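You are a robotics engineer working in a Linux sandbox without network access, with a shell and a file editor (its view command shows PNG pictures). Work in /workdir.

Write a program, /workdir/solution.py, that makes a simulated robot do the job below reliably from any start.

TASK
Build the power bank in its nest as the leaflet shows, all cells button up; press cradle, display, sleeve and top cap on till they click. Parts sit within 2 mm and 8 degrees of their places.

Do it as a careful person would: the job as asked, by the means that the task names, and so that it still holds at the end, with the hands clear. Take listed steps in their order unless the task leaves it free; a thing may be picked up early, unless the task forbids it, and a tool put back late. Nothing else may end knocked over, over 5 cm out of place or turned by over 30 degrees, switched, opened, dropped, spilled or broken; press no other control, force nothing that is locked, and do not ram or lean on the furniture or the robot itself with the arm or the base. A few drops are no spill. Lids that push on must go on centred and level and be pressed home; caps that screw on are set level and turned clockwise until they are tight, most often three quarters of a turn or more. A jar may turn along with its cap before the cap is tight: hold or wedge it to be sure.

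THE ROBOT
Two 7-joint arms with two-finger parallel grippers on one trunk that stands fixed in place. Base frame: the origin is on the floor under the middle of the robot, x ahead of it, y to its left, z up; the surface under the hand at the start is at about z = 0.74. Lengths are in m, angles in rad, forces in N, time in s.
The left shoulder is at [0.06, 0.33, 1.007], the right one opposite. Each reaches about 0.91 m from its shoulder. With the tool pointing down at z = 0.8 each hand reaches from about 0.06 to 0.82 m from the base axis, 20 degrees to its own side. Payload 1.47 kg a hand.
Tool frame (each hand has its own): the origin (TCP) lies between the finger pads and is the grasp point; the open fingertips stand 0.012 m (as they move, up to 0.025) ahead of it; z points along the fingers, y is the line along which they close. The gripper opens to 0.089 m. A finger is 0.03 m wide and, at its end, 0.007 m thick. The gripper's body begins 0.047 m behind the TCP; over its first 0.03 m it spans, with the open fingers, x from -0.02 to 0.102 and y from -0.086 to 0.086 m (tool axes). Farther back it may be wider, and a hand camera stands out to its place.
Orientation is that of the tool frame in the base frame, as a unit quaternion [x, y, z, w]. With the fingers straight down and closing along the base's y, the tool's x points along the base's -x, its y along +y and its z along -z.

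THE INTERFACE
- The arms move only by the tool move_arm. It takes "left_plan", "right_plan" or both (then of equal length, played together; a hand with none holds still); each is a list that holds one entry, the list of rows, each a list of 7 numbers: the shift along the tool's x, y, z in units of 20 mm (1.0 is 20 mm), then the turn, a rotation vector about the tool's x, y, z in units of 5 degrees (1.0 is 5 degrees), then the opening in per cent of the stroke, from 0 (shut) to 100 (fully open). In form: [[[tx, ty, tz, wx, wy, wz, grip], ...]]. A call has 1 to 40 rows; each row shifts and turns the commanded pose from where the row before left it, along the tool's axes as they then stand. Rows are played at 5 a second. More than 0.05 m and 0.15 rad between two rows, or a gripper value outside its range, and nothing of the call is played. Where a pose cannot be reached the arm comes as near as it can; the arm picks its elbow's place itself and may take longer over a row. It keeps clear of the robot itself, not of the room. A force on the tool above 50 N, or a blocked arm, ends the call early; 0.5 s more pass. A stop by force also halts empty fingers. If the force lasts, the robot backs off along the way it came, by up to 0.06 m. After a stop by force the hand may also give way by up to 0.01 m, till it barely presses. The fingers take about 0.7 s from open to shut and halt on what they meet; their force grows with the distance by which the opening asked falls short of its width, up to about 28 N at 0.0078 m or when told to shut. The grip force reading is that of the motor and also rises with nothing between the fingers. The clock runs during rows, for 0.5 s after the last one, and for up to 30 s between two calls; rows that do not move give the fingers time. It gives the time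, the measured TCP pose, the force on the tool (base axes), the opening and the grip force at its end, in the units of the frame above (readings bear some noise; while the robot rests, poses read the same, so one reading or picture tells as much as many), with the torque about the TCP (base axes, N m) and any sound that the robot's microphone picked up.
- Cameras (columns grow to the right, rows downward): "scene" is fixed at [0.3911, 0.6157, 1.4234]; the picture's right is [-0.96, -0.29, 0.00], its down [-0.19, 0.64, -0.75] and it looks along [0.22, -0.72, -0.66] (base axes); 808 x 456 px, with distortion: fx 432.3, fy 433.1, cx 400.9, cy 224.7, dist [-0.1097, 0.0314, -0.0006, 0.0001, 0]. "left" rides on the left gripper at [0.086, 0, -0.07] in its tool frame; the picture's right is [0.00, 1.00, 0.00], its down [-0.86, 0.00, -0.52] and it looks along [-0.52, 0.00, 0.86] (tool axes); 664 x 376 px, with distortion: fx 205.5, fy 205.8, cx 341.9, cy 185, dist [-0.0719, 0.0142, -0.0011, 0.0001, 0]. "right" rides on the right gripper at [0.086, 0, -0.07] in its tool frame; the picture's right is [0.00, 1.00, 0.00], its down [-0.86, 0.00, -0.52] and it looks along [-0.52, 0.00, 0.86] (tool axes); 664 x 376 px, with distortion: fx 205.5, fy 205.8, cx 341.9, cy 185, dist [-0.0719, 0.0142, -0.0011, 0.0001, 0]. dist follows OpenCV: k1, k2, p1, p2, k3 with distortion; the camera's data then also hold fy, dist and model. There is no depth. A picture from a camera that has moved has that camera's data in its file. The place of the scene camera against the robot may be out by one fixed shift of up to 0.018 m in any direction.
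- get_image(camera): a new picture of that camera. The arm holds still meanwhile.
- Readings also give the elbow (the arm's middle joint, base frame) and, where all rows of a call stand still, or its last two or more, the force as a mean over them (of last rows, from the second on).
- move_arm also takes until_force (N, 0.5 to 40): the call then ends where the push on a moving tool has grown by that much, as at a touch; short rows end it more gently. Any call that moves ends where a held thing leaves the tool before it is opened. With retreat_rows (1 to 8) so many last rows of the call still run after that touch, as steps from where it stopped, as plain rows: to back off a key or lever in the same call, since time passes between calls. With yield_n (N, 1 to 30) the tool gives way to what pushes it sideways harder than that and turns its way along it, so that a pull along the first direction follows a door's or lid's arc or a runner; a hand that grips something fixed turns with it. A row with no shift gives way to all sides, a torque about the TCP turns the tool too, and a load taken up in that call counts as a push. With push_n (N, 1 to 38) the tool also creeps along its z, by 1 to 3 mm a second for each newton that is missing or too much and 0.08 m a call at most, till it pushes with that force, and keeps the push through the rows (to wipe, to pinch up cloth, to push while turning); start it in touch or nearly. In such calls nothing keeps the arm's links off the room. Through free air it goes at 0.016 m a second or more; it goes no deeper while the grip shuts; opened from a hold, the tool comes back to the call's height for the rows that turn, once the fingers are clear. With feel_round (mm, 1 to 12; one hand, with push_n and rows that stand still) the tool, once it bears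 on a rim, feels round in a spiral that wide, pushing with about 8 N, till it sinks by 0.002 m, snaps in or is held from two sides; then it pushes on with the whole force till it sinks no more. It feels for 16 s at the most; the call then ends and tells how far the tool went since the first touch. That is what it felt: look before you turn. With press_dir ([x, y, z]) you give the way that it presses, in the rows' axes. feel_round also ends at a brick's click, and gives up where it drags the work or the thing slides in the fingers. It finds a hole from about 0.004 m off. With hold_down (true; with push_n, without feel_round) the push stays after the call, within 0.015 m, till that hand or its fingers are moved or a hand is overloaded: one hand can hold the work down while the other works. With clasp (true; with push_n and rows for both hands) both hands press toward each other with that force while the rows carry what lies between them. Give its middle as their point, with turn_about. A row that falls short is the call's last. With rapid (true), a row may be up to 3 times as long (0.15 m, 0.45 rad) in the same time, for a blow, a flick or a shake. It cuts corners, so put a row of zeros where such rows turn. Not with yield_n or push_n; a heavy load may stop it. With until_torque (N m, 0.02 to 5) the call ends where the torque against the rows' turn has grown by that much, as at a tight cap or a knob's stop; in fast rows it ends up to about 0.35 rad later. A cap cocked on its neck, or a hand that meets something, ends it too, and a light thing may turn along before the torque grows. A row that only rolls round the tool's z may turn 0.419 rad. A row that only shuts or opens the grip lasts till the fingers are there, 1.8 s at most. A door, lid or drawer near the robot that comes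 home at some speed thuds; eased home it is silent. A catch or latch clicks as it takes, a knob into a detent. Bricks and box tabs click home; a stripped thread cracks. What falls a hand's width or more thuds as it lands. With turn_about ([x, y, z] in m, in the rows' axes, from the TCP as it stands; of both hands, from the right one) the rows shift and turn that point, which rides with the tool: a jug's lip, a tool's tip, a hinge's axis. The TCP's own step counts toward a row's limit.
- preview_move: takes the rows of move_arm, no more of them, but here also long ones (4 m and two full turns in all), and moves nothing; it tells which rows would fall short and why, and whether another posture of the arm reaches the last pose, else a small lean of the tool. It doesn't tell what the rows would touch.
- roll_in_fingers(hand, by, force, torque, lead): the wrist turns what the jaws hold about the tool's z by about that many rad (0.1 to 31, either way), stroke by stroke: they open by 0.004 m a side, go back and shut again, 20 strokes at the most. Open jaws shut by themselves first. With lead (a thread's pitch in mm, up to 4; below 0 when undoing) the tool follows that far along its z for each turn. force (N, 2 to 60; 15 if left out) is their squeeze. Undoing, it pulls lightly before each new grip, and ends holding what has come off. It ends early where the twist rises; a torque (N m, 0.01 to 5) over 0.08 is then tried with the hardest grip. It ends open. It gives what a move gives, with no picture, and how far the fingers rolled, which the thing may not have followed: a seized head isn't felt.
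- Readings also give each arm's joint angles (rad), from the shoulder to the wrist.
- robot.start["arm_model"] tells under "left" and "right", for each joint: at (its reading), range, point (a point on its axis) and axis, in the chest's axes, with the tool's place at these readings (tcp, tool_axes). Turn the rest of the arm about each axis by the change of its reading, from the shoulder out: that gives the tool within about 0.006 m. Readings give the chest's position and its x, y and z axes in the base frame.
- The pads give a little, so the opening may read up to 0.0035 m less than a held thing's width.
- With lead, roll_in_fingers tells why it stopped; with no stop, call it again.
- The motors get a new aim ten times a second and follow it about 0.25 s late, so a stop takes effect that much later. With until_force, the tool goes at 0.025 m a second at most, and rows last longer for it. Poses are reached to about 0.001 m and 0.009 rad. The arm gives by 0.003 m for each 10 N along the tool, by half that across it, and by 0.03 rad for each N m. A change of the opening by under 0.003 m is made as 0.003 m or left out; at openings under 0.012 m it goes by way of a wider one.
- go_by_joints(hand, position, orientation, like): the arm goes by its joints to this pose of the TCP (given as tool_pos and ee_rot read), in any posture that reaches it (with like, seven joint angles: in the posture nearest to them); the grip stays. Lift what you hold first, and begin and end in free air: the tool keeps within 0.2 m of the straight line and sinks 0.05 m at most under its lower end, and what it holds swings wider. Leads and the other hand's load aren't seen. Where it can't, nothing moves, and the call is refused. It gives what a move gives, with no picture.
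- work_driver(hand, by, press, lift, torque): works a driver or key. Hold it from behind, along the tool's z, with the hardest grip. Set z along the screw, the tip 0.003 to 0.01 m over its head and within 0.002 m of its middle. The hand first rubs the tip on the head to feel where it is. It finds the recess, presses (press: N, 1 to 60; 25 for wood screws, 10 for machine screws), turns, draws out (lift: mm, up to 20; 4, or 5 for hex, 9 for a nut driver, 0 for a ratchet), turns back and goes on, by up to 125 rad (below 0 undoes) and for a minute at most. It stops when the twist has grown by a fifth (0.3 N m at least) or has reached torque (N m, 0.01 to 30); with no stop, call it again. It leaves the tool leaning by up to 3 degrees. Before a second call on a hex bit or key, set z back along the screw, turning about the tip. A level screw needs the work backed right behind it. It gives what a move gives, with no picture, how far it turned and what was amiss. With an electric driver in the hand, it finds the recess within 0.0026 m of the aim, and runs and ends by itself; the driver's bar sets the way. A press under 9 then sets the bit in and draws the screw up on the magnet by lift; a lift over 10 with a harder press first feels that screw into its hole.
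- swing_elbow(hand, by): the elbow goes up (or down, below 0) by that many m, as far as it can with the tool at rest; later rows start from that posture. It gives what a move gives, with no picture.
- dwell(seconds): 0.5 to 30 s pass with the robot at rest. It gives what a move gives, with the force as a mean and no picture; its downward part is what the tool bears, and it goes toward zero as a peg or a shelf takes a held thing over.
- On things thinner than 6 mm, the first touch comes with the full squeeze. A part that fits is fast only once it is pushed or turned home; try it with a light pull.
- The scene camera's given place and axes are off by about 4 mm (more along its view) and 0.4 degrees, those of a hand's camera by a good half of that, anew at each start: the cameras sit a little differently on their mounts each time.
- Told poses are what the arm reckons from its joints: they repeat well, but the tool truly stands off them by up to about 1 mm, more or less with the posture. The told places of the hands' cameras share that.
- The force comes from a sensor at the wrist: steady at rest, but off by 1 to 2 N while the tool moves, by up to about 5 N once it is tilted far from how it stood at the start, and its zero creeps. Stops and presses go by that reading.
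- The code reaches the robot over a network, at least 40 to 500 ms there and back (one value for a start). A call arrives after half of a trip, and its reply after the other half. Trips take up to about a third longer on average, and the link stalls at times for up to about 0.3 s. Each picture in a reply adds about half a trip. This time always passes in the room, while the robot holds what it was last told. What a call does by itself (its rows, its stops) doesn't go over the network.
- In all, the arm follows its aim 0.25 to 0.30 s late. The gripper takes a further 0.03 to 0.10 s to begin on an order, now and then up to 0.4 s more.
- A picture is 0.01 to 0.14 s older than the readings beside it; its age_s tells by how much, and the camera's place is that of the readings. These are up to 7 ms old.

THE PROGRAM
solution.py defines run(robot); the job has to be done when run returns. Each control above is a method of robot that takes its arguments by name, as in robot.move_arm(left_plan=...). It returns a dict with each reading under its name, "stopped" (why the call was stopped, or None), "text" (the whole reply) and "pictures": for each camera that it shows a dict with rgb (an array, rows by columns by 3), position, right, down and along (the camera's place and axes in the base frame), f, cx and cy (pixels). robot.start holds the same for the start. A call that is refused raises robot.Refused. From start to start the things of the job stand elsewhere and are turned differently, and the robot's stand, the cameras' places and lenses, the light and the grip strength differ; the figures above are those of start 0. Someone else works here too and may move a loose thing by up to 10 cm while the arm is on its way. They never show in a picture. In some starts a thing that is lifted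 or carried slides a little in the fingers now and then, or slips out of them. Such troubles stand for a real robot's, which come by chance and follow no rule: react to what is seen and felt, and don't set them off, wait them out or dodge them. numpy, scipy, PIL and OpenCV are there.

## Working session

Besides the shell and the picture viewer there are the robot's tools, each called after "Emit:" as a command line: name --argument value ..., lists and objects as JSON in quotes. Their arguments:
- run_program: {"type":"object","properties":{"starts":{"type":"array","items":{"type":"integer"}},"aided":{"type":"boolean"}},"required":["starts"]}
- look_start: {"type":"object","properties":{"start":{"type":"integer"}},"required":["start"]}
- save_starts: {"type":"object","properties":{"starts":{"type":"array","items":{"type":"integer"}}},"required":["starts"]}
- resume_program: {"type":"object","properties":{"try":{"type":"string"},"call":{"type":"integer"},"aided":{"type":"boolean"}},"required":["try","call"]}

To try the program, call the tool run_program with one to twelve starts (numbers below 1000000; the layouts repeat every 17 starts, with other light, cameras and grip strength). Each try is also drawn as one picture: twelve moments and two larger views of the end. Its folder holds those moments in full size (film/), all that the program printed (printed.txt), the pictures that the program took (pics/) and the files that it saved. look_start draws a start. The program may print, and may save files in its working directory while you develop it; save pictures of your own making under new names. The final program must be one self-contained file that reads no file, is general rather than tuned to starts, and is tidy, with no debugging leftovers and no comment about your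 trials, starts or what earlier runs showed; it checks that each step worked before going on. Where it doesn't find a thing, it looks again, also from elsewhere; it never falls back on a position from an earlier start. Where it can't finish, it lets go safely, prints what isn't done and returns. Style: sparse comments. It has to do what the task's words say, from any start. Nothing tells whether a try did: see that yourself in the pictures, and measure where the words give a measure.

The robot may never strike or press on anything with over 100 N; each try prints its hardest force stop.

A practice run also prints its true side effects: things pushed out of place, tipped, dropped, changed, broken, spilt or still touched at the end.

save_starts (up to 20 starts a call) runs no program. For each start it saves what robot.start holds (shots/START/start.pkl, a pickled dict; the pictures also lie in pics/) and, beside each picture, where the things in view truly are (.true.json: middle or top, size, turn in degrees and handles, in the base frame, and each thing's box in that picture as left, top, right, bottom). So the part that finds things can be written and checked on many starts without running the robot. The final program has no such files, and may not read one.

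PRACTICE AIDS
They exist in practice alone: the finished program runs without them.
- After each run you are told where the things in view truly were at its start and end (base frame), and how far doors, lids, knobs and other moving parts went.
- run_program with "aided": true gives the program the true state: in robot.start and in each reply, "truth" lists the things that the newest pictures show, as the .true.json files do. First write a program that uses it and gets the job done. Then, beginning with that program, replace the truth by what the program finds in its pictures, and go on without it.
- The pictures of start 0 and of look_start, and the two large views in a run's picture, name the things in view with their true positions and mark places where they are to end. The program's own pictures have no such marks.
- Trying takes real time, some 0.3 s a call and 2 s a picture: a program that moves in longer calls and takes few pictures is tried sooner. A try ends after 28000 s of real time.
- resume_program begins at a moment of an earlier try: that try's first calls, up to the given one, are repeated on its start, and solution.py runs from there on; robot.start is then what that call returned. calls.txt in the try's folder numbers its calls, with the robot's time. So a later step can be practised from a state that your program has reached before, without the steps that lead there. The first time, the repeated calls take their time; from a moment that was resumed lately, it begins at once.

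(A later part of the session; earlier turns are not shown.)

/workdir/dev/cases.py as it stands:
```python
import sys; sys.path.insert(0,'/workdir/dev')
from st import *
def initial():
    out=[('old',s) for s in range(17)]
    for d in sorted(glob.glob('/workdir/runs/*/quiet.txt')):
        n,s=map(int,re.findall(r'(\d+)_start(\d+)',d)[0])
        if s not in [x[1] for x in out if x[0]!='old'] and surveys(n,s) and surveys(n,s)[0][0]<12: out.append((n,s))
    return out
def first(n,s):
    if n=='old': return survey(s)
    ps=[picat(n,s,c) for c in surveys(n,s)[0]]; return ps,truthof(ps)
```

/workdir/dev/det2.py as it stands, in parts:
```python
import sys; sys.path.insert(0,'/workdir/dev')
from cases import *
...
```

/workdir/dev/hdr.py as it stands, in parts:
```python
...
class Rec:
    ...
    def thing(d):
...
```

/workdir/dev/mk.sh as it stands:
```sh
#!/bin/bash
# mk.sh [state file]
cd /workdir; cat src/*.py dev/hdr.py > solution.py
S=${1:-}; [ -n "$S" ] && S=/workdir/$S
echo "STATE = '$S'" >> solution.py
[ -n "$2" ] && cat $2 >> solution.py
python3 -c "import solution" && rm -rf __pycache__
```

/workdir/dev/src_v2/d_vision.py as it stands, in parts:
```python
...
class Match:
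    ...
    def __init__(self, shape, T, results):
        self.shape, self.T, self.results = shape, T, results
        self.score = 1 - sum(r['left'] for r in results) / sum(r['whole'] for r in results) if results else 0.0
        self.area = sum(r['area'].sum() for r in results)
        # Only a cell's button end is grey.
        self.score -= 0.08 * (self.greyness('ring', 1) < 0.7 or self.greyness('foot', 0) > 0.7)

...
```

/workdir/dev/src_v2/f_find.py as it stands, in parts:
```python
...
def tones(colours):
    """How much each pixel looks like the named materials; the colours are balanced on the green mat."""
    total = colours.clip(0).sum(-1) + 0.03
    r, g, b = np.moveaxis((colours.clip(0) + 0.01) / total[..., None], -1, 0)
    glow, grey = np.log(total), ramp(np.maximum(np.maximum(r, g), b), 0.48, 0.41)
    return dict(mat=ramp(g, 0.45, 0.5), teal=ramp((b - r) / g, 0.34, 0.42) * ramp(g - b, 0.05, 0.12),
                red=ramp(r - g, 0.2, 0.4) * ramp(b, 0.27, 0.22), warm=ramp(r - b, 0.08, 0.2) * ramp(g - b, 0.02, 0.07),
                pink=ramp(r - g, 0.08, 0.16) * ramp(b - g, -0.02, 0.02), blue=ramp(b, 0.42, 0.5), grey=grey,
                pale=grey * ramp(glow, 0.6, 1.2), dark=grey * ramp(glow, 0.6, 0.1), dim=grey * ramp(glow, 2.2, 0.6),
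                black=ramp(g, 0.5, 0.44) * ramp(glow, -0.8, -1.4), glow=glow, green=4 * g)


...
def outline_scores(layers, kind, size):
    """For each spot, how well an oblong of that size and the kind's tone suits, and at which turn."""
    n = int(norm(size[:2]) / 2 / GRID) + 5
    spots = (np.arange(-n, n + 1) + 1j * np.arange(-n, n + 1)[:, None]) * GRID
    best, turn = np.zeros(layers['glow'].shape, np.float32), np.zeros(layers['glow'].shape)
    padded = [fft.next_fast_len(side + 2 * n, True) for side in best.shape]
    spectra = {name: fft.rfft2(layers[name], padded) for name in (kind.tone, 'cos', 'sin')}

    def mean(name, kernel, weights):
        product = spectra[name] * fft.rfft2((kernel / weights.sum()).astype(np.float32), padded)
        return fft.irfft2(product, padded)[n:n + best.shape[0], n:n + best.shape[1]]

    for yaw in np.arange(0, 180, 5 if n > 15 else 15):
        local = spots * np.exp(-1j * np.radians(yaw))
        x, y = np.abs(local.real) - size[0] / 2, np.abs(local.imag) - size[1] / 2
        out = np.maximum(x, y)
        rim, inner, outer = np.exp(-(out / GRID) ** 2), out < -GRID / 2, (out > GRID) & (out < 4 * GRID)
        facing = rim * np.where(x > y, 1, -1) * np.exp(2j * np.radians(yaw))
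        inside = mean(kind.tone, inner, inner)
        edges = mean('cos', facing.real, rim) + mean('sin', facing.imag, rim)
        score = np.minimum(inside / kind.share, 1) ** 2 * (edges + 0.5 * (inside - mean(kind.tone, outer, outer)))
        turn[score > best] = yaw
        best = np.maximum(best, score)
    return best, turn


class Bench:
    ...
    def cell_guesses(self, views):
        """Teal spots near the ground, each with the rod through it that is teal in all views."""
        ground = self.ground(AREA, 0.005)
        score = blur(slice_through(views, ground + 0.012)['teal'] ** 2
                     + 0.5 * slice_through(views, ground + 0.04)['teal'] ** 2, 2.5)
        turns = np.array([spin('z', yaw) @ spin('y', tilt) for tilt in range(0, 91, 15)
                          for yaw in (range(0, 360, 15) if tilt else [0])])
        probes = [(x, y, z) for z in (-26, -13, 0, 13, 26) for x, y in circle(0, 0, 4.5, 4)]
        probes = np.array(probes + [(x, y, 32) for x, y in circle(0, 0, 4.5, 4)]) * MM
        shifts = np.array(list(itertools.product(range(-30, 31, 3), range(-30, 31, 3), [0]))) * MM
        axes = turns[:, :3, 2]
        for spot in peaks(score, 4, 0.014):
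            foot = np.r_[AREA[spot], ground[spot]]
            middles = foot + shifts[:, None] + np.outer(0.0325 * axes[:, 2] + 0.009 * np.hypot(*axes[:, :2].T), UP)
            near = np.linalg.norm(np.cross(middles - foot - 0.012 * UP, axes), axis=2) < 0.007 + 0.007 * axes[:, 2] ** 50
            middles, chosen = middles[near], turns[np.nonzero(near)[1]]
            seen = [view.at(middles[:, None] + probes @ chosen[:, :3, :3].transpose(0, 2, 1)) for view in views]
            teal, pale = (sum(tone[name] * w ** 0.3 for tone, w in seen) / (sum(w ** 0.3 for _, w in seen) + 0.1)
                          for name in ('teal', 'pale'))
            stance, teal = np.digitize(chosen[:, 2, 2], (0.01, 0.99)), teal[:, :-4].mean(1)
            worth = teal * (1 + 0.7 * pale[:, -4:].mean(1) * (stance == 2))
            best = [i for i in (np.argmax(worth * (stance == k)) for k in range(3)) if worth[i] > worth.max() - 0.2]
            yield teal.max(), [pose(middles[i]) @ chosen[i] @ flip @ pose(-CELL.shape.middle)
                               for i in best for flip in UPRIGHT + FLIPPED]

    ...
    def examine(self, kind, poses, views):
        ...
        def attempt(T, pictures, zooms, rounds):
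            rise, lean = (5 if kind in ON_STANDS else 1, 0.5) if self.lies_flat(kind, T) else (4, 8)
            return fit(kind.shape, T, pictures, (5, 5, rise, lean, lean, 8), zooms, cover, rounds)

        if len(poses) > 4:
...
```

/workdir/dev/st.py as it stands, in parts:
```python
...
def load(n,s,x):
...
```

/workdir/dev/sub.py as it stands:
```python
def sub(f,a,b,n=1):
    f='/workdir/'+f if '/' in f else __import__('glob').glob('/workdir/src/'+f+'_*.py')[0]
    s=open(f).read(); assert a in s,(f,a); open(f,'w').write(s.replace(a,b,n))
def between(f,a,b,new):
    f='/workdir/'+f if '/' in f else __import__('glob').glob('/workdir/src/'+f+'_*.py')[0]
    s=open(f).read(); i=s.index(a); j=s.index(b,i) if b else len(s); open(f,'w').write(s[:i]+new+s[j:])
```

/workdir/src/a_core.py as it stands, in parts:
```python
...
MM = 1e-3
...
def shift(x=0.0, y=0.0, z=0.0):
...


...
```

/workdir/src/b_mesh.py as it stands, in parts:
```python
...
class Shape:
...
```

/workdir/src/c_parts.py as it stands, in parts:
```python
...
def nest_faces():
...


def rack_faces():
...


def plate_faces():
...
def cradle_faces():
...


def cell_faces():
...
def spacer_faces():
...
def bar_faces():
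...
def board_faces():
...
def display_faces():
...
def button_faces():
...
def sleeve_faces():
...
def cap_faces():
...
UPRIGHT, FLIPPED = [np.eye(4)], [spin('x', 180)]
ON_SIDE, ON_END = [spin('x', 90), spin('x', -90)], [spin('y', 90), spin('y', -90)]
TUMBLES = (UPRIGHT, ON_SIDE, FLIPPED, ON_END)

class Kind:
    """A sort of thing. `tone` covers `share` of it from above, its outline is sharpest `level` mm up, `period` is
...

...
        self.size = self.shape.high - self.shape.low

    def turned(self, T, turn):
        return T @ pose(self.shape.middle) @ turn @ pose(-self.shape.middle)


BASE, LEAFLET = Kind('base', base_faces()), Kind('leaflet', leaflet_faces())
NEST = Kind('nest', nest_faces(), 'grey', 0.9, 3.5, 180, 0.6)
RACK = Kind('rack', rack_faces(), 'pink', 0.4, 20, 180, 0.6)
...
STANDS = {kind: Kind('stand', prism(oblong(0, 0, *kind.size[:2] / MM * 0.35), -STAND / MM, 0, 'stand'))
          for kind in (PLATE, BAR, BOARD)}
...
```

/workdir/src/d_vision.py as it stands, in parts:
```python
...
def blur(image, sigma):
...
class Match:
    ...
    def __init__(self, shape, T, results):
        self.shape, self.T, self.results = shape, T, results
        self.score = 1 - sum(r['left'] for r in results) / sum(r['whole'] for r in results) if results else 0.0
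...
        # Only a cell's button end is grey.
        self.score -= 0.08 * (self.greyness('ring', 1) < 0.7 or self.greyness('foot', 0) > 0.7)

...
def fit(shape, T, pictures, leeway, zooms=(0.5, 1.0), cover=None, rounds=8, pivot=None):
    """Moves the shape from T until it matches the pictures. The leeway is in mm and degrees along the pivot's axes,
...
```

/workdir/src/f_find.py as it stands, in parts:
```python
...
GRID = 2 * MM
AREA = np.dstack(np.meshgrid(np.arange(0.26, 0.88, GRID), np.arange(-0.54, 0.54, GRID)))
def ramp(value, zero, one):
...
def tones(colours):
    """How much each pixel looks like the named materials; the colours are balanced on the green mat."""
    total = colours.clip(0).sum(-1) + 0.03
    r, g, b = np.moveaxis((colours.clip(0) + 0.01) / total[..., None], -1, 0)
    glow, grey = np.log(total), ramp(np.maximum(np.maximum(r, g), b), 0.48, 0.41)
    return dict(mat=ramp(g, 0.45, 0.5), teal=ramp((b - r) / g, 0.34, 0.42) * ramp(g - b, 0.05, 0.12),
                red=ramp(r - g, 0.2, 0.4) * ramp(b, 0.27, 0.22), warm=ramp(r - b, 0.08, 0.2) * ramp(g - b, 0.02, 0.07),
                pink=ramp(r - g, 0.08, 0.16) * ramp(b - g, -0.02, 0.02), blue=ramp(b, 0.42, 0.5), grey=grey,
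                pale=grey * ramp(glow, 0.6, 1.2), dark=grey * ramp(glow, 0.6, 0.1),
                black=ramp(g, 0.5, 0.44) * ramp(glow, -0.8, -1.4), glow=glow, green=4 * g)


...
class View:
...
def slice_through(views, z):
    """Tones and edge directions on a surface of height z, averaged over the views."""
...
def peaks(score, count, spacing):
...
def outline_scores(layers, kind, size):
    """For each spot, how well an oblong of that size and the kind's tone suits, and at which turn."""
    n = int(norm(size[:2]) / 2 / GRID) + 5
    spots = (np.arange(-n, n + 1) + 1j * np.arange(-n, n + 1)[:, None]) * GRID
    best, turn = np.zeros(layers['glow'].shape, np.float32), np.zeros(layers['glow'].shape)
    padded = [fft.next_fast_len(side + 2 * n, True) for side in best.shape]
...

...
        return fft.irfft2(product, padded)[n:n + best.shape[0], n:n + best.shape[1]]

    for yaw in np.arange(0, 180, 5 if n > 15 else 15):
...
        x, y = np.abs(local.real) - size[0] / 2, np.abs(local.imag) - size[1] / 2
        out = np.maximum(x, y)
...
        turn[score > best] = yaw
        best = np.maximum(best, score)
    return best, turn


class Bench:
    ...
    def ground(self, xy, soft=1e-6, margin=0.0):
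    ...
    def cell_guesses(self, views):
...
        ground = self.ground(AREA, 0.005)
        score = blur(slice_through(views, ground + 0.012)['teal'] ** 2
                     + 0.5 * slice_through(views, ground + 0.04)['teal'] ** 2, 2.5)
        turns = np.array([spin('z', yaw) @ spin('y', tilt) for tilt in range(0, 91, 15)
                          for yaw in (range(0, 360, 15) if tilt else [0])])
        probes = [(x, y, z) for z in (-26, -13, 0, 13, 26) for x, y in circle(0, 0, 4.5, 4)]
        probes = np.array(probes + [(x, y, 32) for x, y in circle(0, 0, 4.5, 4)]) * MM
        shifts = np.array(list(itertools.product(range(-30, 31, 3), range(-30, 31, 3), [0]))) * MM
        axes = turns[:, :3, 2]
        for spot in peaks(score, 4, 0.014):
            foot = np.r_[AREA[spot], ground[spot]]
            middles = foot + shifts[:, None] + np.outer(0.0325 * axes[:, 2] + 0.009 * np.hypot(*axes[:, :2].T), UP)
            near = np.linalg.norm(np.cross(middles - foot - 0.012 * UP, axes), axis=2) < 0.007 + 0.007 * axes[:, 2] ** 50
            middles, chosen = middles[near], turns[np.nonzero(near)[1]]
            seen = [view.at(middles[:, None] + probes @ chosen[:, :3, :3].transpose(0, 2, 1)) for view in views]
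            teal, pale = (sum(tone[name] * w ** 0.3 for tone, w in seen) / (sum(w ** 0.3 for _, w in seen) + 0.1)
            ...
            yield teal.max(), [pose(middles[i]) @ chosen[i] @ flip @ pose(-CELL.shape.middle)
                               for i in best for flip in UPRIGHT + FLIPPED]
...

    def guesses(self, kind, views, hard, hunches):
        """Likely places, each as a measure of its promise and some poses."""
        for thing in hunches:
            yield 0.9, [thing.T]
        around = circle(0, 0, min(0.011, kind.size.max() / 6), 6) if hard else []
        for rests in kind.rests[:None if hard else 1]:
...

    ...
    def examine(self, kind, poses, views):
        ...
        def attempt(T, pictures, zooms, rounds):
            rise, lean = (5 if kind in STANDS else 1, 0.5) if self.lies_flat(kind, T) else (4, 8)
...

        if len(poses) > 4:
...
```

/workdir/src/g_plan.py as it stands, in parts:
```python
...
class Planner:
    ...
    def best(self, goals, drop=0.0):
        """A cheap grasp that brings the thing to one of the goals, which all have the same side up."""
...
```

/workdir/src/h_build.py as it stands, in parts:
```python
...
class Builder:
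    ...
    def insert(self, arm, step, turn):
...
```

```bash
cd /workdir && cat > /tmp/e3.py <<'EOF'
import sys; sys.path.insert(0,'/workdir/dev')
from sub import *
between('c',"class Kind:","    def turned(",'''class Kind:
    """A sort of thing. `tone` covers `share` of it from above, its outline is sharpest `level` mm up, `period` is
    the turn that leaves it looking the same, `good` the score that tells it from others and `contrast` the least
    step in colour round its outline."""

    def __init__(self, name, faces, tone='', share=1, level=0, period=180, good=1, contrast=1, rests=(UPRIGHT,), count=1):
        self.name, self.shape, self.tone, self.share, self.level = name, Shape(faces), tone, share, level * MM
        self.period, self.good, self.contrast, self.rests, self.count = period, good, contrast, rests, count
        self.size = self.shape.high - self.shape.low

''')
between('c',"NEST = Kind(","STANDS = ",'''NEST = Kind('nest', nest_faces(), 'grey', 0.9, 3.5, 180, 0.6)
RACK = Kind('rack', rack_faces(), 'pink', 0.4, 20, 180, 0.6)
PLATE = Kind('contact plate', plate_faces(), 'pale', 0.7, 7, 180, 0.55, 25)
CRADLE = Kind('cradle', cradle_faces(), 'black', 0.75, 28, 180, 0.5, 5, (UPRIGHT, ON_SIDE[:1], ON_END[:1]))
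CELL = Kind('cell', cell_faces(), 'teal', 0.9, 9, 0, 0.36, 9, count=8)
SPACER = Kind('spacer', spacer_faces(), 'pale', 0.5, 10, 180, 0.6, 20, TUMBLES)
BAR = Kind('contact bar', bar_faces(), 'warm', 0.8, 7, 180, 0.55, 30, count=2)
BOARD = Kind('charging board', board_faces(), 'blue', 0.7, 7, 360, 0.4, 25)
DISPLAY = Kind('display', display_faces(), 'grey', 0.8, 10, 180, 0.35, 24, TUMBLES)
BUTTON = Kind('button', button_faces(), 'red', 0.6, 8, 0, 0.5, 35, (UPRIGHT, ON_SIDE[:1]))
SLEEVE = Kind('sleeve', sleeve_faces(), 'grey', 0.9, 82, 180, 0.5, 7, (ON_SIDE[:1], UPRIGHT, ON_END[:1]))
CAP = Kind('top cap', cap_faces(), 'dark', 0.8, 13, 360, 0.45, 20, TUMBLES[:3])
''')
sub('f'," dark=grey * ramp(glow, 0.6, 0.1), dim=grey * ramp(glow, 2.2, 0.6),"," dark=grey * ramp(glow, 0.6, 0.1),")
between('f',"    def mean(name, kernel, weights):","        turn[score > best] = yaw",'''    def mean(weights, **factors):
        product = sum(spectra[name] * fft.rfft2((factor * weights / weights.sum()).astype(np.float32), padded)
                      for name, factor in factors.items())
        return fft.irfft2(product, padded)[n:n + best.shape[0], n:n + best.shape[1]]

    for yaw in np.arange(0, 180, 5 if n > 15 else 15):
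        local, facing = spots * np.exp(-1j * np.radians(yaw)), np.exp(2j * np.radians(yaw))
        x, y = np.abs(local.real) - size[0] / 2, np.abs(local.imag) - size[1] / 2
        out = np.maximum(x, y)
        inside, outside = mean(out < -GRID / 2, tone=1), mean((out > GRID) & (out < 4 * GRID), tone=1)
        edges = np.minimum(*(mean(np.exp(-(out / GRID) ** 2) * (s * x > s * y), cos=s * facing.real, sin=s * facing.imag)
                             for s in (-1, 1)))
        score = np.minimum(inside / kind.share, 1) ** 2 * (edges + 0.5 * (inside - outside))
''')
sub('f',"""    spectra = {name: fft.rfft2(layers[name], padded) for name in (kind.tone, 'cos', 'sin')}""",
"""    spectra = {name: fft.rfft2(layers.get(name, layers[kind.tone]), padded) for name in ('tone', 'cos', 'sin')}""")
sub('d',"""        self.area = sum(r['area'].sum() for r in results)
""","""        self.contrast = np.percentile(np.concatenate([[0]] + [r['outline'] for r in results]), 20)
""")
sub('f',"""            return fit(kind.shape, T, pictures, (5, 5, rise, lean, lean, 8), zooms, cover, rounds)
""","""            match = fit(kind.shape, T, pictures, (5, 5, rise, lean, lean, 8), zooms, cover, rounds)
            match.score *= min(1, match.contrast / kind.contrast)
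            return match
""")
between('f',"        for thing in hunches:\n            seen","        around = circle",'''        for thing in hunches:
            yield 0.9, [thing.T]
''')
sub('f','''                               for i in best for flip in UPRIGHT + FLIPPED]
''','''                               for i in best for flip in UPRIGHT + FLIPPED]
        tops = slice_through(views, ground + CELL.size[2])['pale']
        for spot in peaks(blur(tops, 1.5) - 1.5 * blur(tops, 6), 2, 0.014):
            yield 0.4, [shift(*AREA[spot], ground[spot])]
''')
sub('f','''"""Teal spots near the ground, each with the rod through it that is teal in all views."""''','''"""Teal spots near the ground, each with the rod through it that is teal in all views; then pale tops."""''')
EOF
python3 /tmp/e3.py; grep -n "\.area" src/*.py; sed -i 's/<.004 for t in tr/<.007 for t in tr/' dev/det2.py
(timeout 575 python3 dev/det2.py 0 2 > /tmp/d0.txt 2>&1 & timeout 575 python3 dev/det2.py 1 2 > /tmp/d1.txt 2>&1; wait; grep -h -E "==|Error" /tmp/d0.txt /tmp/d1.txt | grep -v "MISSING \[\]$"; grep -h == /tmp/d0.txt /tmp/d1.txt | wc -l)
cat > dev/det3.py <<'EOF'
import pickle,numpy as np
R=[r for i in (0,1) for v in pickle.load(open('/tmp/det%d.pkl'%i,'rb')).values() for r in v]
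for k in sorted({r[0] for r in R}):
    T=np.array([r[1:3] for r in R if r[0]==k and r[3]],float); F=np.array([r[1:3] for r in R if r[0]==k and not r[3]],float)
    if len(T): print(k,len(T),'score',np.percentile(T[:,0],[0,10,50]).round(2),'closure',np.percentile(T[:,1],[0,10,50]).round(),'| false',len(F),F[np.argsort(-F[:,0])[:3]].round(2).tolist() if len(F) else '')
EOF
python3 dev/det3.py
```

```text
== 15 1 20s MISSING []    OFF display [0.652, 0.362, 0.749] [-0.3  1.3 -2.2] yaw -2.9 tilt -10.1(19)
== old 1 21s MISSING []    OFF display [0.652, 0.362, 0.749] [-0.1  1.3 -2.4] yaw -3.2 tilt -9.0(19)
28
button 28 score [0.61 0.63 0.7 ] closure [ 92. 103. 132.] | false 2 [[0.06, 4.27], [0.05, 3.63]]
cell 250 score [0.42 0.54 0.69] closure [10. 16. 23.] | false 5 [[0.32, 8.13], [0.32, 8.13], [0.32, 8.13]]
charging board 28 score [0.42 0.49 0.53] closure [59. 65. 76.] | false 3 [[0.33, 41.17], [0.07, 6.48], [0.05, 4.24]]
contact bar 56 score [0.73 0.77 0.83] closure [175. 188. 211.] | false 0 
contact plate 28 score [0.72 0.74 0.76] closure [101. 111. 122.] | false 0 
cradle 28 score [0.62 0.64 0.73] closure [ 6.  8. 15.] | false 0 
display 28 score [0.45 0.53 0.62] closure [32. 36. 47.] | false 19 [[0.58, 33.46], [0.58, 24.11], [0.57, 24.09]]
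sleeve 12 score [0.66 0.67 0.75] closure [13. 18. 28.] | false 17 [[0.76, 24.16], [0.75, 24.6], [0.73, 24.77]]
spacer 28 score [0.72 0.73 0.79] closure [35. 45. 56.] | false 44 [[0.52, 18.62], [0.5, 25.41], [0.46, 18.85]]
top cap 3 score [0.56 0.59 0.72] closure [53. 55. 61.] | false 26 [[0.77, 92.48], [0.75, 109.24], [0.74, 95.02]]
```

```bash
cd /workdir && dev/mk.sh && python3 dev/flake.py solution.py | grep -v "unused local" | head; rm -rf dev/src_v3; cp -r src dev/src_v3
```

```text
undefined ['self']
unused ['os']
unused methods []
unused attrs set()
```

Emit:
run_program --starts '[12,13,14,15,16,0,2,3,4,5,8,10]' --aided true

```text
start 12: the program ran to its end; ended at 696 s after 438 calls; force stops 0; side effects: none; picture: runs/017_start12/film.png
truly, at the start (base frame, m): contact plate middle [0.495, 0.145, 0.755], turned -90.0 degrees; lithium cell middle [0.556, -0.083, 0.778], turned -123.0 degrees; lithium cell middle [0.762, -0.024, 0.77], turned -13.0 degrees; lithium cell middle [0.574, -0.139, 0.778], turned 155.0 degrees; lithium cell middle [0.687, -0.26, 0.778], turned 178.0 degrees; lithium cell middle [0.688, 0.074, 0.778], turned -128.0 degrees; lithium cell middle [0.638, -0.04, 0.778], turned 47.0 degrees; lithium cell middle [0.738, 0.045, 0.778], turned -179.0 degrees; lithium cell middle [0.598, -0.268, 0.778], turned -55.0 degrees; cell spacer middle [0.701, 0.184, 0.756], turned -36.0 degrees; contact bar middle [0.485, 0.27, 0.758], turned -90.0 degrees; contact bar middle [0.53, 0.27, 0.758], turned -90.0 degrees; charging board middle [0.6, 0.27, 0.76], turned -90.0 degrees; power button cap middle [0.649, 0.071, 0.751], turned 156.0 degrees; cell cradle middle [0.57, 0.145, 0.76], turned -90.0 degrees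; charge display middle [0.655, 0.281, 0.751], turned -173.0 degrees
truly, at the end (base frame, m): lithium cell middle [0.58, -0.016, 0.791], turned -180.0 degrees; lithium cell middle [0.56, -0.016, 0.791], turned -180.0 degrees; cell spacer middle [0.57, 0.015, 0.825], turned -90.0 degrees; contact bar middle [0.56, 0.015, 0.828], turned -90.0 degrees; contact bar middle [0.58, 0.015, 0.828], turned -90.0 degrees; charging board middle [0.57, 0.015, 0.837], turned -90.0 degrees; power button cap middle [0.57, -0.014, 0.838], turned 111.0 degrees; cell cradle middle [0.57, 0.015, 0.77], turned -90.0 degrees; charge display middle [0.57, 0.009, 0.838], turned 90.0 degrees; metal sleeve middle [0.57, 0.015, 0.797], turned 90.0 degrees; top cap middle [0.57, 0.015, 0.841], turned -90.0 degrees
the power bank is built

start 13: the program ran to its end; ended at 756 s after 396 calls; force stops 0; side effects: none; picture: runs/017_start13/film.png
truly, at the start (base frame, m): contact plate middle [0.545, 0.045, 0.755], turned -90.0 degrees; lithium cell middle [0.626, -0.19, 0.778], turned 23.0 degrees; lithium cell middle [0.64, -0.249, 0.778], turned -82.0 degrees; lithium cell middle [0.759, -0.131, 0.778], turned 54.0 degrees; lithium cell middle [0.643, -0.392, 0.778], turned -3.0 degrees; lithium cell middle [0.707, -0.073, 0.778], turned -50.0 degrees; lithium cell middle [0.66, -0.301, 0.778], turned -15.0 degrees; lithium cell middle [0.716, -0.017, 0.778], turned 75.0 degrees; lithium cell middle [0.783, -0.321, 0.778], turned -123.0 degrees; cell spacer middle [0.744, 0.064, 0.756], turned -115.0 degrees; contact bar middle [0.535, 0.17, 0.758], turned -90.0 degrees; contact bar middle [0.58, 0.17, 0.758], turned -90.0 degrees; charging board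 middle [0.65, 0.17, 0.76], turned -90.0 degrees; cell cradle middle [0.644, 0.072, 0.76], turned -101.0 degrees; charge display middle [0.727, 0.233, 0.751], turned -86.0 degrees; metal sleeve middle [0.457, -0.186, 0.767], turned 85.0 degrees
truly, at the end (base frame, m): lithium cell middle [0.63, -0.055, 0.791], turned 68.0 degrees; lithium cell middle [0.63, -0.075, 0.791], turned 112.0 degrees; lithium cell middle [0.63, -0.116, 0.791], turned 90.0 degrees; lithium cell middle [0.63, -0.095, 0.791], turned -19.0 degrees; cell spacer middle [0.62, -0.085, 0.825], turned -90.0 degrees; contact bar middle [0.63, -0.085, 0.828], turned -90.0 degrees; charging board middle [0.619, -0.085, 0.837], turned -90.0 degrees; cell cradle middle [0.62, -0.085, 0.77], turned -90.0 degrees; charge display middle [0.619, -0.091, 0.838], turned -90.0 degrees; metal sleeve middle [0.62, -0.085, 0.797], turned -90.0 degrees; top cap middle [0.62, -0.085, 0.841], turned -91.0 degrees
the power bank is built

start 14: the program ran to its end; ended at 1107 s after 622 calls; force stops 0; side effects: none; picture: runs/017_start14/film.png
truly, at the start (base frame, m): contact plate middle [0.495, 0.095, 0.755], turned -90.0 degrees; lithium cell middle [0.734, 0.079, 0.778], turned -127.0 degrees; lithium cell middle [0.725, -0.051, 0.778], turned 130.0 degrees; lithium cell middle [0.58, -0.126, 0.778], turned 54.0 degrees; lithium cell middle [0.7, -0.343, 0.778], turned -163.0 degrees; lithium cell middle [0.622, -0.258, 0.778], turned -154.0 degrees; lithium cell middle [0.718, -0.104, 0.778], turned 72.0 degrees; lithium cell middle [0.636, 0.022, 0.778], turned -157.0 degrees; lithium cell middle [0.754, -0.324, 0.772], turned 111.0 degrees; cell spacer middle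 [0.634, -0.055, 0.756], turned 89.0 degrees; contact bar middle [0.485, 0.22, 0.758], turned -90.0 degrees; contact bar middle [0.53, 0.22, 0.758], turned -90.0 degrees; charging board middle [0.6, 0.22, 0.76], turned -90.0 degrees; power button cap middle [0.581, 0.159, 0.751], turned -46.0 degrees; cell cradle middle [0.57, 0.095, 0.76], turned -90.0 degrees; charge display middle [0.579, 0.302, 0.751], turned -42.0 degrees
truly, at the end (base frame, m): lithium cell middle [0.56, -0.045, 0.791], turned -90.0 degrees; lithium cell middle [0.56, -0.024, 0.791], turned 135.0 degrees; lithium cell middle [0.58, -0.005, 0.791], turned 19.0 degrees; lithium cell middle [0.56, -0.065, 0.791], turned -113.0 degrees; lithium cell middle [0.58, -0.046, 0.791], turned -113.0 degrees; lithium cell middle [0.58, -0.024, 0.791], turned 67.0 degrees; lithium cell middle [0.56, -0.004, 0.791], turned -157.0 degrees; lithium cell middle [0.58, -0.066, 0.791], turned 112.0 degrees; cell spacer middle [0.588, 0.074, 0.756], turned -158.0 degrees; contact bar middle [0.567, -0.046, 0.827], turned -90.0 degrees; contact bar middle [0.59, 0.068, 0.75], turned 20.0 degrees; charging board middle [0.641, -0.054, 0.749], turned -93.0 degrees; power button cap middle [0.581, 0.159, 0.751], turned -46.0 degrees; cell cradle middle [0.57, -0.035, 0.77], turned -90.0 degrees; charge display middle [0.579, -0.055, 0.829], turned -89.0 degrees; metal sleeve middle [0.455, -0.175, 0.769], turned 88.0 degrees
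the contact bar does not go in; looking again
the contact bar does not go in; looking again
the display is not home; looking again
the display was missed; looking again
the display cannot be taken hold of; looking again
the display cannot be taken hold of; looking again
the display cannot be taken hold of; looking again
the display cannot be taken hold of; looking again
not done: display, button, sleeve, top cap

start 15: the program ran to its end; ended at 1112 s after 624 calls; force stops 0; side effects: none; picture: runs/017_start15/film.png
truly, at the start (base frame, m): contact plate middle [0.495, 0.195, 0.755], turned -90.0 degrees; lithium cell middle [0.554, -0.087, 0.778], turned 111.0 degrees; lithium cell middle [0.692, 0.014, 0.778], turned 92.0 degrees; lithium cell middle [0.562, -0.051, 0.778], turned 162.0 degrees; lithium cell middle [0.739, -0.176, 0.778], turned -146.0 degrees; lithium cell middle [0.59, -0.089, 0.778], turned 86.0 degrees; lithium cell middle [0.731, -0.029, 0.778], turned 20.0 degrees; lithium cell middle [0.629, 0.1, 0.778], turned 104.0 degrees; lithium cell middle [0.647, -0.199, 0.778], turned -46.0 degrees; cell spacer middle [0.712, 0.144, 0.756], turned -71.0 degrees; contact bar middle [0.485, 0.32, 0.758], turned -90.0 degrees; contact bar middle [0.53, 0.32, 0.758], turned -90.0 degrees; charging board middle [0.6, 0.32, 0.76], turned -90.0 degrees; power button cap middle [0.727, 0.067, 0.751], turned 55.0 degrees; cell cradle middle [0.57, 0.195, 0.76], turned -90.0 degrees; charge display middle [0.72, 0.367, 0.751], turned 115.0 degrees
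truly, at the end (base frame, m): cell spacer middle [0.57, 0.065, 0.825], turned -90.0 degrees; charging board middle [0.57, 0.065, 0.837], turned -90.0 degrees; power button cap middle [0.57, 0.035, 0.838], turned 11.0 degrees; charge display middle [0.57, 0.059, 0.838], turned 90.0 degrees; metal sleeve middle [0.569, 0.064, 0.797], turned 90.0 degrees; top cap middle [0.46, -0.117, 0.752], turned -27.0 degrees; power bank base middle [0.57, 0.065, 0.755], turned -90.0 degrees
the sleeve is not home; looking again
the right arm was stopped: stopped in row 1 (right hand): the held thing left the tool; the commanded pose is now the measured one; looking again
the sleeve is not to be seen; looking again
the sleeve is not to be seen; looking again
the sleeve is not to be seen; looking again
the sleeve is not to be seen; looking again
not done: sleeve, top cap

start 16: the program ran to its end; ended at 995 s after 630 calls; force stops 0; side effects: none; picture: runs/017_start16/film.png
truly, at the start (base frame, m): contact plate middle [0.545, 0.195, 0.755], turned -90.0 degrees; lithium cell middle [0.746, 0.195, 0.778], turned -103.0 degrees; lithium cell middle [0.625, -0.087, 0.778], turned -12.0 degrees; lithium cell middle [0.778, 0.019, 0.778], turned -60.0 degrees; lithium cell middle [0.765, -0.252, 0.778], turned 154.0 degrees; lithium cell middle [0.731, 0.01, 0.778], turned -119.0 degrees; lithium cell middle [0.783, 0.107, 0.778], turned 99.0 degrees; lithium cell middle [0.615, -0.009, 0.778], turned -135.0 degrees; lithium cell middle [0.685, -0.257, 0.778], turned -172.0 degrees; cell spacer middle [0.709, 0.097, 0.756], turned 156.0 degrees; contact bar middle [0.535, 0.32, 0.758], turned -90.0 degrees; contact bar middle [0.58, 0.32,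 0.758], turned -90.0 degrees; charging board middle [0.65, 0.32, 0.76], turned -90.0 degrees; cell cradle middle [0.62, 0.195, 0.76], turned -90.0 degrees; charge display middle [0.707, 0.4, 0.751], turned -37.0 degrees; metal sleeve middle [0.544, -0.244, 0.769], turned 12.0 degrees
truly, at the end (base frame, m): lithium cell middle [0.63, 0.055, 0.791], turned -4.0 degrees; lithium cell middle [0.61, 0.076, 0.791], turned 32.0 degrees; lithium cell middle [0.63, 0.076, 0.791], turned 68.0 degrees; lithium cell middle [0.63, 0.035, 0.791], turned -112.0 degrees; lithium cell middle [0.63, 0.096, 0.791], turned 159.0 degrees; lithium cell middle [0.61, 0.055, 0.791], turned -158.0 degrees; lithium cell middle [0.609, 0.096, 0.791], turned -180.0 degrees; lithium cell middle [0.61, 0.035, 0.791], turned -112.0 degrees; cell spacer middle [0.663, 0.151, 0.756], turned 145.0 degrees; contact bar middle [0.616, 0.065, 0.827], turned -90.0 degrees; contact bar middle [0.636, 0.065, 0.827], turned -89.0 degrees; charging board middle [0.628, 0.064, 0.837], turned -89.0 degrees; power button cap middle [0.66, 0.19, 0.751], turned 173.0 degrees; cell cradle middle [0.62, 0.066, 0.77], turned -90.0 degrees; charge display middle [0.629, 0.058, 0.838], turned -90.0 degrees; metal sleeve middle [0.544, -0.244, 0.769], turned 12.0 degrees
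the cell slipped out of the fingers; looking again
the spacer slipped out of the fingers; looking again
the charging board is not home; looking again
the button was missed; looking again
the button was missed; looking again
the button was missed; looking again
the button was missed; looking again
the button was missed; looking again
the button was missed; looking again
not done: button, sleeve, top cap

start 0: the program ran to its end; ended at 993 s after 555 calls; force stops 0; side effects: none; picture: runs/017_start0/film.png
truly, at the start (base frame, m): contact plate middle [0.545, 0.095, 0.755], turned -90.0 degrees; lithium cell middle [0.636, -0.116, 0.778], turned -35.0 degrees; lithium cell middle [0.765, -0.083, 0.778], turned 90.0 degrees; lithium cell middle [0.702, -0.06, 0.778], turned 75.0 degrees; lithium cell middle [0.727, -0.321, 0.778], turned -96.0 degrees; lithium cell middle [0.611, -0.195, 0.778], turned 100.0 degrees; lithium cell middle [0.675, -0.224, 0.778], turned -164.0 degrees; lithium cell middle [0.777, -0.048, 0.778], turned -34.0 degrees; lithium cell middle [0.688, -0.343, 0.778], turned 12.0 degrees; cell spacer middle [0.702, 0.056, 0.756], turned 105.0 degrees; contact bar middle [0.535, 0.22, 0.758], turned -90.0 degrees; contact bar middle [0.58, 0.22, 0.758], turned -90.0 degrees; charging board middle [0.65, 0.22, 0.76], turned -90.0 degrees; power button cap middle [0.786, 0.185, 0.751], turned -137.0 degrees; cell cradle middle [0.62, 0.095, 0.76], turned -90.0 degrees; charge display middle [0.626, 0.318, 0.745], turned 22.0 degrees
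truly, at the end (base frame, m): cell spacer middle [0.621, -0.035, 0.825], turned 90.0 degrees; charging board middle [0.621, -0.035, 0.837], turned -90.0 degrees; charge display middle [0.621, -0.041, 0.838], turned 90.0 degrees; metal sleeve middle [0.621, -0.034, 0.797], turned 90.0 degrees; top cap middle [0.507, -0.277, 0.752], turned -151.0 degrees
the sleeve is not home; looking again
the sleeve cannot be taken hold of; looking again
the sleeve cannot be taken hold of; looking again
the sleeve cannot be taken hold of; looking again
the sleeve cannot be taken hold of; looking again
the sleeve cannot be taken hold of; looking again
not done: sleeve, top cap

start 2: the program ran to its end; ended at 1092 s after 589 calls; force stops 0; side effects: none; picture: runs/017_start2/film.png
truly, at the start (base frame, m): contact plate middle [0.495, 0.145, 0.755], turned -90.0 degrees; lithium cell middle [0.692, -0.018, 0.778], turned 59.0 degrees; lithium cell middle [0.638, -0.025, 0.778], turned -165.0 degrees; lithium cell middle [0.739, 0.033, 0.778], turned 79.0 degrees; lithium cell middle [0.655, -0.304, 0.778], turned 73.0 degrees; lithium cell middle [0.652, 0.022, 0.778], turned -6.0 degrees; lithium cell middle [0.578, -0.098, 0.778], turned -131.0 degrees; lithium cell middle [0.564, -0.142, 0.778], turned -80.0 degrees; lithium cell middle [0.698, -0.239, 0.778], turned -132.0 degrees; cell spacer middle [0.682, 0.112, 0.756], turned -171.0 degrees; contact bar middle [0.485, 0.27, 0.758], turned -90.0 degrees; contact bar middle [0.53, 0.27, 0.758], turned -90.0 degrees; charging board middle [0.6, 0.27, 0.76], turned -90.0 degrees; power button cap middle [0.7, 0.188, 0.751], turned -147.0 degrees; cell cradle middle [0.57, 0.145, 0.76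], turned -90.0 degrees; charge display middle [0.555, 0.347, 0.751], turned -56.0 degrees
truly, at the end (base frame, m): cell spacer middle [0.57, 0.015, 0.825], turned 90.0 degrees; charging board middle [0.569, 0.015, 0.837], turned -90.0 degrees; power button cap middle [0.569, -0.013, 0.838], turned 170.0 degrees; charge display middle [0.569, 0.009, 0.838], turned -89.0 degrees; metal sleeve middle [0.57, 0.015, 0.797], turned 90.0 degrees; top cap middle [0.343, 0.068, 0.746], turned 2.0 degrees
the cell slipped out of the fingers; looking again
the sleeve is not home; looking again
the sleeve cannot be taken hold of; looking again
the sleeve cannot be taken hold of; looking again
the sleeve cannot be taken hold of; looking again
the sleeve cannot be taken hold of; looking again
the sleeve cannot be taken hold of; looking again
not done: sleeve, top cap

start 3: the program ran to its end; ended at 1828 s after 874 calls; force stops 0; side effects: none; picture: runs/017_start3/film.png
truly, at the start (base frame, m): contact plate middle [0.495, 0.095, 0.755], turned -90.0 degrees; lithium cell middle [0.571, 0.04, 0.778], turned -30.0 degrees; lithium cell middle [0.548, 0.088, 0.778], turned -88.0 degrees; lithium cell middle [0.699, 0.077, 0.778], turned -116.0 degrees; lithium cell middle [0.622, -0.334, 0.778], turned 42.0 degrees; lithium cell middle [0.69, 0.004, 0.778], turned 117.0 degrees; lithium cell middle [0.564, -0.166, 0.778], turned 149.0 degrees; lithium cell middle [0.614, -0.187, 0.778], turned 80.0 degrees; lithium cell middle [0.581, -0.421, 0.749], turned 177.0 degrees; cell spacer middle [0.65, 0.095, 0.756], turned -90.0 degrees; contact bar middle [0.485, 0.22, 0.758], turned -90.0 degrees; contact bar middle [0.53, 0.22, 0.758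], turned -90.0 degrees; charging board middle [0.6, 0.22, 0.76], turned -90.0 degrees; power button cap middle [0.723, 0.01, 0.751], turned 55.0 degrees; cell cradle middle [0.68, -0.083, 0.76], turned 179.0 degrees; charge display middle [0.718, 0.318, 0.745], turned 83.0 degrees
truly, at the end (base frame, m): cell spacer middle [0.571, -0.035, 0.825], turned -90.0 degrees; charging board middle [0.571, -0.035, 0.837], turned -90.0 degrees; power button cap middle [0.571, -0.064, 0.838], turned 9.0 degrees; charge display middle [0.571, -0.041, 0.838], turned -90.0 degrees; metal sleeve middle [0.571, -0.035, 0.797], turned 90.0 degrees; top cap middle [0.497, -0.029, 0.753], turned -105.0 degrees
the contact plate does not go in; looking again
the cell slipped out of the fingers; looking again
the cell was missed; looking again
the cell slipped out of the fingers; looking again
the cell slipped out of the fingers; looking again
the sleeve has moved; looking again
the sleeve is not home; looking again
the sleeve was missed; looking again
the sleeve cannot be taken hold of; looking again
the sleeve cannot be taken hold of; looking again
the sleeve cannot be taken hold of; looking again
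not done: sleeve, top cap

start 4: the program ran to its end; ended at 1162 s after 654 calls; force stops 0; side effects: none; picture: runs/017_start4/film.png
truly, at the start (base frame, m): contact plate middle [0.545, 0.045, 0.755], turned -90.0 degrees; lithium cell middle [0.775, -0.095, 0.778], turned 146.0 degrees; lithium cell middle [0.761, -0.001, 0.778], turned -5.0 degrees; lithium cell middle [0.786, -0.193, 0.778], turned -55.0 degrees; lithium cell middle [0.692, -0.359, 0.778], turned 8.0 degrees; lithium cell middle [0.753, -0.134, 0.778], turned 126.0 degrees; lithium cell middle [0.623, -0.222, 0.778], turned 160.0 degrees; lithium cell middle [0.718, -0.127, 0.778], turned 13.0 degrees; lithium cell middle [0.606, -0.321, 0.778], turned -102.0 degrees; cell spacer middle [0.747, 0.129, 0.756], turned -40.0 degrees; contact bar middle [0.535, 0.17, 0.758], turned -90.0 degrees; contact bar middle [0.58, 0.17, 0.758], turned -90.0 degrees; charging board middle [0.65, 0.17, 0.76], turned -90.0 degrees; power button cap middle [0.688, -0.081, 0.751], turned 153.0 degrees; cell cradle middle [0.642, 0.059, 0.76], turned 158.0 degrees; charge display middle [0.646, 0.236, 0.751], turned 112.0 degrees
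truly, at the end (base frame, m): lithium cell middle [0.805, 0.041, 0.749], turned 0.0 degrees; lithium cell middle [0.63, -0.054, 0.791], turned -157.0 degrees; lithium cell middle [0.61, -0.054, 0.791], turned 68.0 degrees; cell spacer middle [0.666, -0.016, 0.76], turned 0.0 degrees; charging board middle [0.62, -0.082, 0.838], turned -87.0 degrees; power button cap middle [0.766, -0.104, 0.751], turned 81.0 degrees; cell cradle middle [0.62, -0.085, 0.77], turned 90.0 degrees; charge display middle [0.646, 0.236, 0.751], turned 112.0 degrees; metal sleeve middle [0.54, -0.196, 0.769], turned 115.0 degrees; top cap middle [0.436, -0.129, 0.746], turned -121.0 degrees
the contact bar does not go in; looking again
the contact bar slipped out of the fingers; looking again
the charging board is not home; looking again
the charging board is not home; looking again
the charging board is not home; looking again
the charging board is not home; looking again
the charging board is not home; looking again
the charging board is not home; looking again
not done: charging board, display, button, sleeve, top cap

start 5: the program ran to its end; ended at 570 s after 356 calls; force stops 0; side effects: pb sleeve is still touched; picture: runs/017_start5/film.png
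truly, at the start (base frame, m): contact plate middle [0.495, 0.145, 0.755], turned -90.0 degrees; lithium cell middle [0.629, 0.067, 0.778], turned -111.0 degrees; lithium cell middle [0.655, 0.01, 0.778], turned 27.0 degrees; lithium cell middle [0.578, -0.192, 0.778], turned 16.0 degrees; lithium cell middle [0.595, -0.284, 0.778], turned 51.0 degrees; lithium cell middle [0.621, -0.038, 0.778], turned -157.0 degrees; lithium cell middle [0.721, 0.029, 0.778], turned 168.0 degrees; lithium cell middle [0.734, -0.133, 0.778], turned -132.0 degrees; lithium cell middle [0.701, -0.251, 0.778], turned -141.0 degrees; cell spacer middle [0.654, 0.119, 0.756], turned -8.0 degrees; contact bar middle [0.485, 0.27, 0.758], turned -90.0 degrees; contact bar middle [0.53, 0.27, 0.758], turned -90.0 degrees; charging board middle [0.6, 0.27, 0.76], turned -90.0 degrees; cell cradle middle [0.57, 0.145, 0.76], turned -90.0 degrees; charge display middle [0.724, 0.284, 0.751], turned 171.0 degrees; metal sleeve middle [0.446, -0.134, 0.769], turned -14.0 degrees
truly, at the end (base frame, m): cell spacer middle [0.57, 0.015, 0.825], turned -90.0 degrees; charging board middle [0.571, 0.015, 0.837], turned -90.0 degrees; power button cap middle [0.571, -0.014, 0.838], turned 49.0 degrees; cell cradle middle [0.57, 0.015, 0.77], turned -90.0 degrees; charge display middle [0.571, 0.009, 0.838], turned 90.0 degrees; metal sleeve middle [0.378, 0.306, 0.961], turned 9.0 degrees
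stopped: Refused('row 1 steps farther than a row can; nothing moved')
stopped: Refused('row 1 steps farther than a row can; nothing moved')
not done: sleeve, top cap

start 8: the program ran to its end; ended at 1512 s after 785 calls; force stops 0; side effects: none; picture: runs/017_start8/film.png
truly, at the start (base frame, m): contact plate middle [0.545, 0.095, 0.755], turned -90.0 degrees; lithium cell middle [0.786, -0.137, 0.778], turned 116.0 degrees; lithium cell middle [0.789, -0.183, 0.778], turned -142.0 degrees; lithium cell middle [0.644, -0.201, 0.778], turned -144.0 degrees; lithium cell middle [0.7, -0.261, 0.778], turned -90.0 degrees; lithium cell middle [0.632, -0.158, 0.778], turned 171.0 degrees; lithium cell middle [0.709, -0.096, 0.778], turned 75.0 degrees; lithium cell middle [0.775, -0.038, 0.778], turned -56.0 degrees; lithium cell middle [0.663, -0.362, 0.778], turned 7.0 degrees; cell spacer middle [0.738, 0.039, 0.756], turned 45.0 degrees; contact bar middle [0.535, 0.22, 0.758], turned -90.0 degrees; contact bar middle [0.58, 0.22, 0.758], turned -90.0 degrees; charging board middle [0.65, 0.22, 0.76], turned -90.0 degrees; power button cap middle [0.646, -0.103, 0.751], turned -88.0 degrees; cell cradle middle [0.644, 0.074, 0.76], turned 70.0 degrees; charge display middle [0.759, 0.29, 0.751], turned 44.0 degrees
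truly, at the end (base frame, m): charge display middle [0.62, -0.04, 0.838], turned 90.0 degrees; metal sleeve middle [0.62, -0.034, 0.797], turned -89.0 degrees; top cap middle [0.616, -0.034, 0.841], turned -90.0 degrees
the top cap is not home; looking again
the top cap is not home; looking again
the top cap is not home; looking again
the top cap is not home; looking again
the top cap is not home; looking again
the top cap is not home; looking again
not done: top cap

start 10: the program ran to its end; ended at 1000 s after 590 calls; force stops 0; side effects: none; picture: runs/017_start10/film.png
truly, at the start (base frame, m): contact plate middle [0.495, 0.145, 0.755], turned -90.0 degrees; lithium cell middle [0.673, -0.21, 0.781], turned 20.0 degrees; lithium cell middle [0.605, -0.117, 0.778], turned 24.0 degrees; lithium cell middle [0.731, -0.098, 0.778], turned 130.0 degrees; lithium cell middle [0.731, -0.28, 0.778], turned -61.0 degrees; lithium cell middle [0.643, 0.057, 0.778], turned -56.0 degrees; lithium cell middle [0.573, -0.195, 0.778], turned 29.0 degrees; lithium cell middle [0.732, -0.183, 0.778], turned -69.0 degrees; lithium cell middle [0.559, -0.28, 0.778], turned 131.0 degrees; cell spacer middle [0.703, 0.177, 0.756], turned 147.0 degrees; contact bar middle [0.485, 0.27, 0.758], turned -90.0 degrees; contact bar middle [0.53, 0.27, 0.758], turned -90.0 degrees; charging board middle [0.6, 0.27, 0.76], turned -90.0 degrees; power button cap middle [0.642, -0.019, 0.751], turned -10.0 degrees; cell cradle middle [0.572, 0.166, 0.76], turned 47.0 degrees; charge display middle [0.597, 0.354, 0.751], turned -142.0 degrees
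truly, at the end (base frame, m): lithium cell middle [0.555, -0.007, 0.782], turned 20.0 degrees; lithium cell middle [0.473, 0.251, 0.791], turned 20.0 degrees; lithium cell middle [0.452, 0.231, 0.791], turned 174.0 degrees; lithium cell middle [0.556, 0.015, 0.796], turned 35.0 degrees; lithium cell middle [0.453, 0.252, 0.791], turned -66.0 degrees; lithium cell middle [0.472, 0.23, 0.791], turned 26.0 degrees; lithium cell middle [0.752, -0.01, 0.749], turned -6.0 degrees; lithium cell middle [0.494, -0.145, 0.772], turned -49.0 degrees; cell spacer middle [0.601, 0.376, 0.756], turned 144.0 degrees; contact bar middle [0.387, 0.48, 0.758], turned -93.0 degrees; contact bar middle [0.432, 0.477, 0.758], turned -92.0 degrees; charging board middle [0.502, 0.474, 0.76], turned -93.0 degrees; power button cap middle [0.532, 0.183, 0.751], turned -13.0 degrees; cell cradle middle [0.462, 0.221, 0.77], turned -92.0 degrees; charge display middle [0.527, 0.565, 0.747], turned 178.0 degrees; metal sleeve middle [0.339, 0.088, 0.769], turned -111.0 degrees
the cell is not home; looking again
the cell has moved; looking again
the cell has moved; looking again
the cell has moved; looking again
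the cell was missed; looking again
the cell has moved; looking again
the cell was missed; looking again
the cell has moved; looking again
the cell was missed; looking again
the cell has moved; looking again
not done: cell, cell, cell, spacer, contact bar, contact bar, charging board, display, button, sleeve, top cap
```

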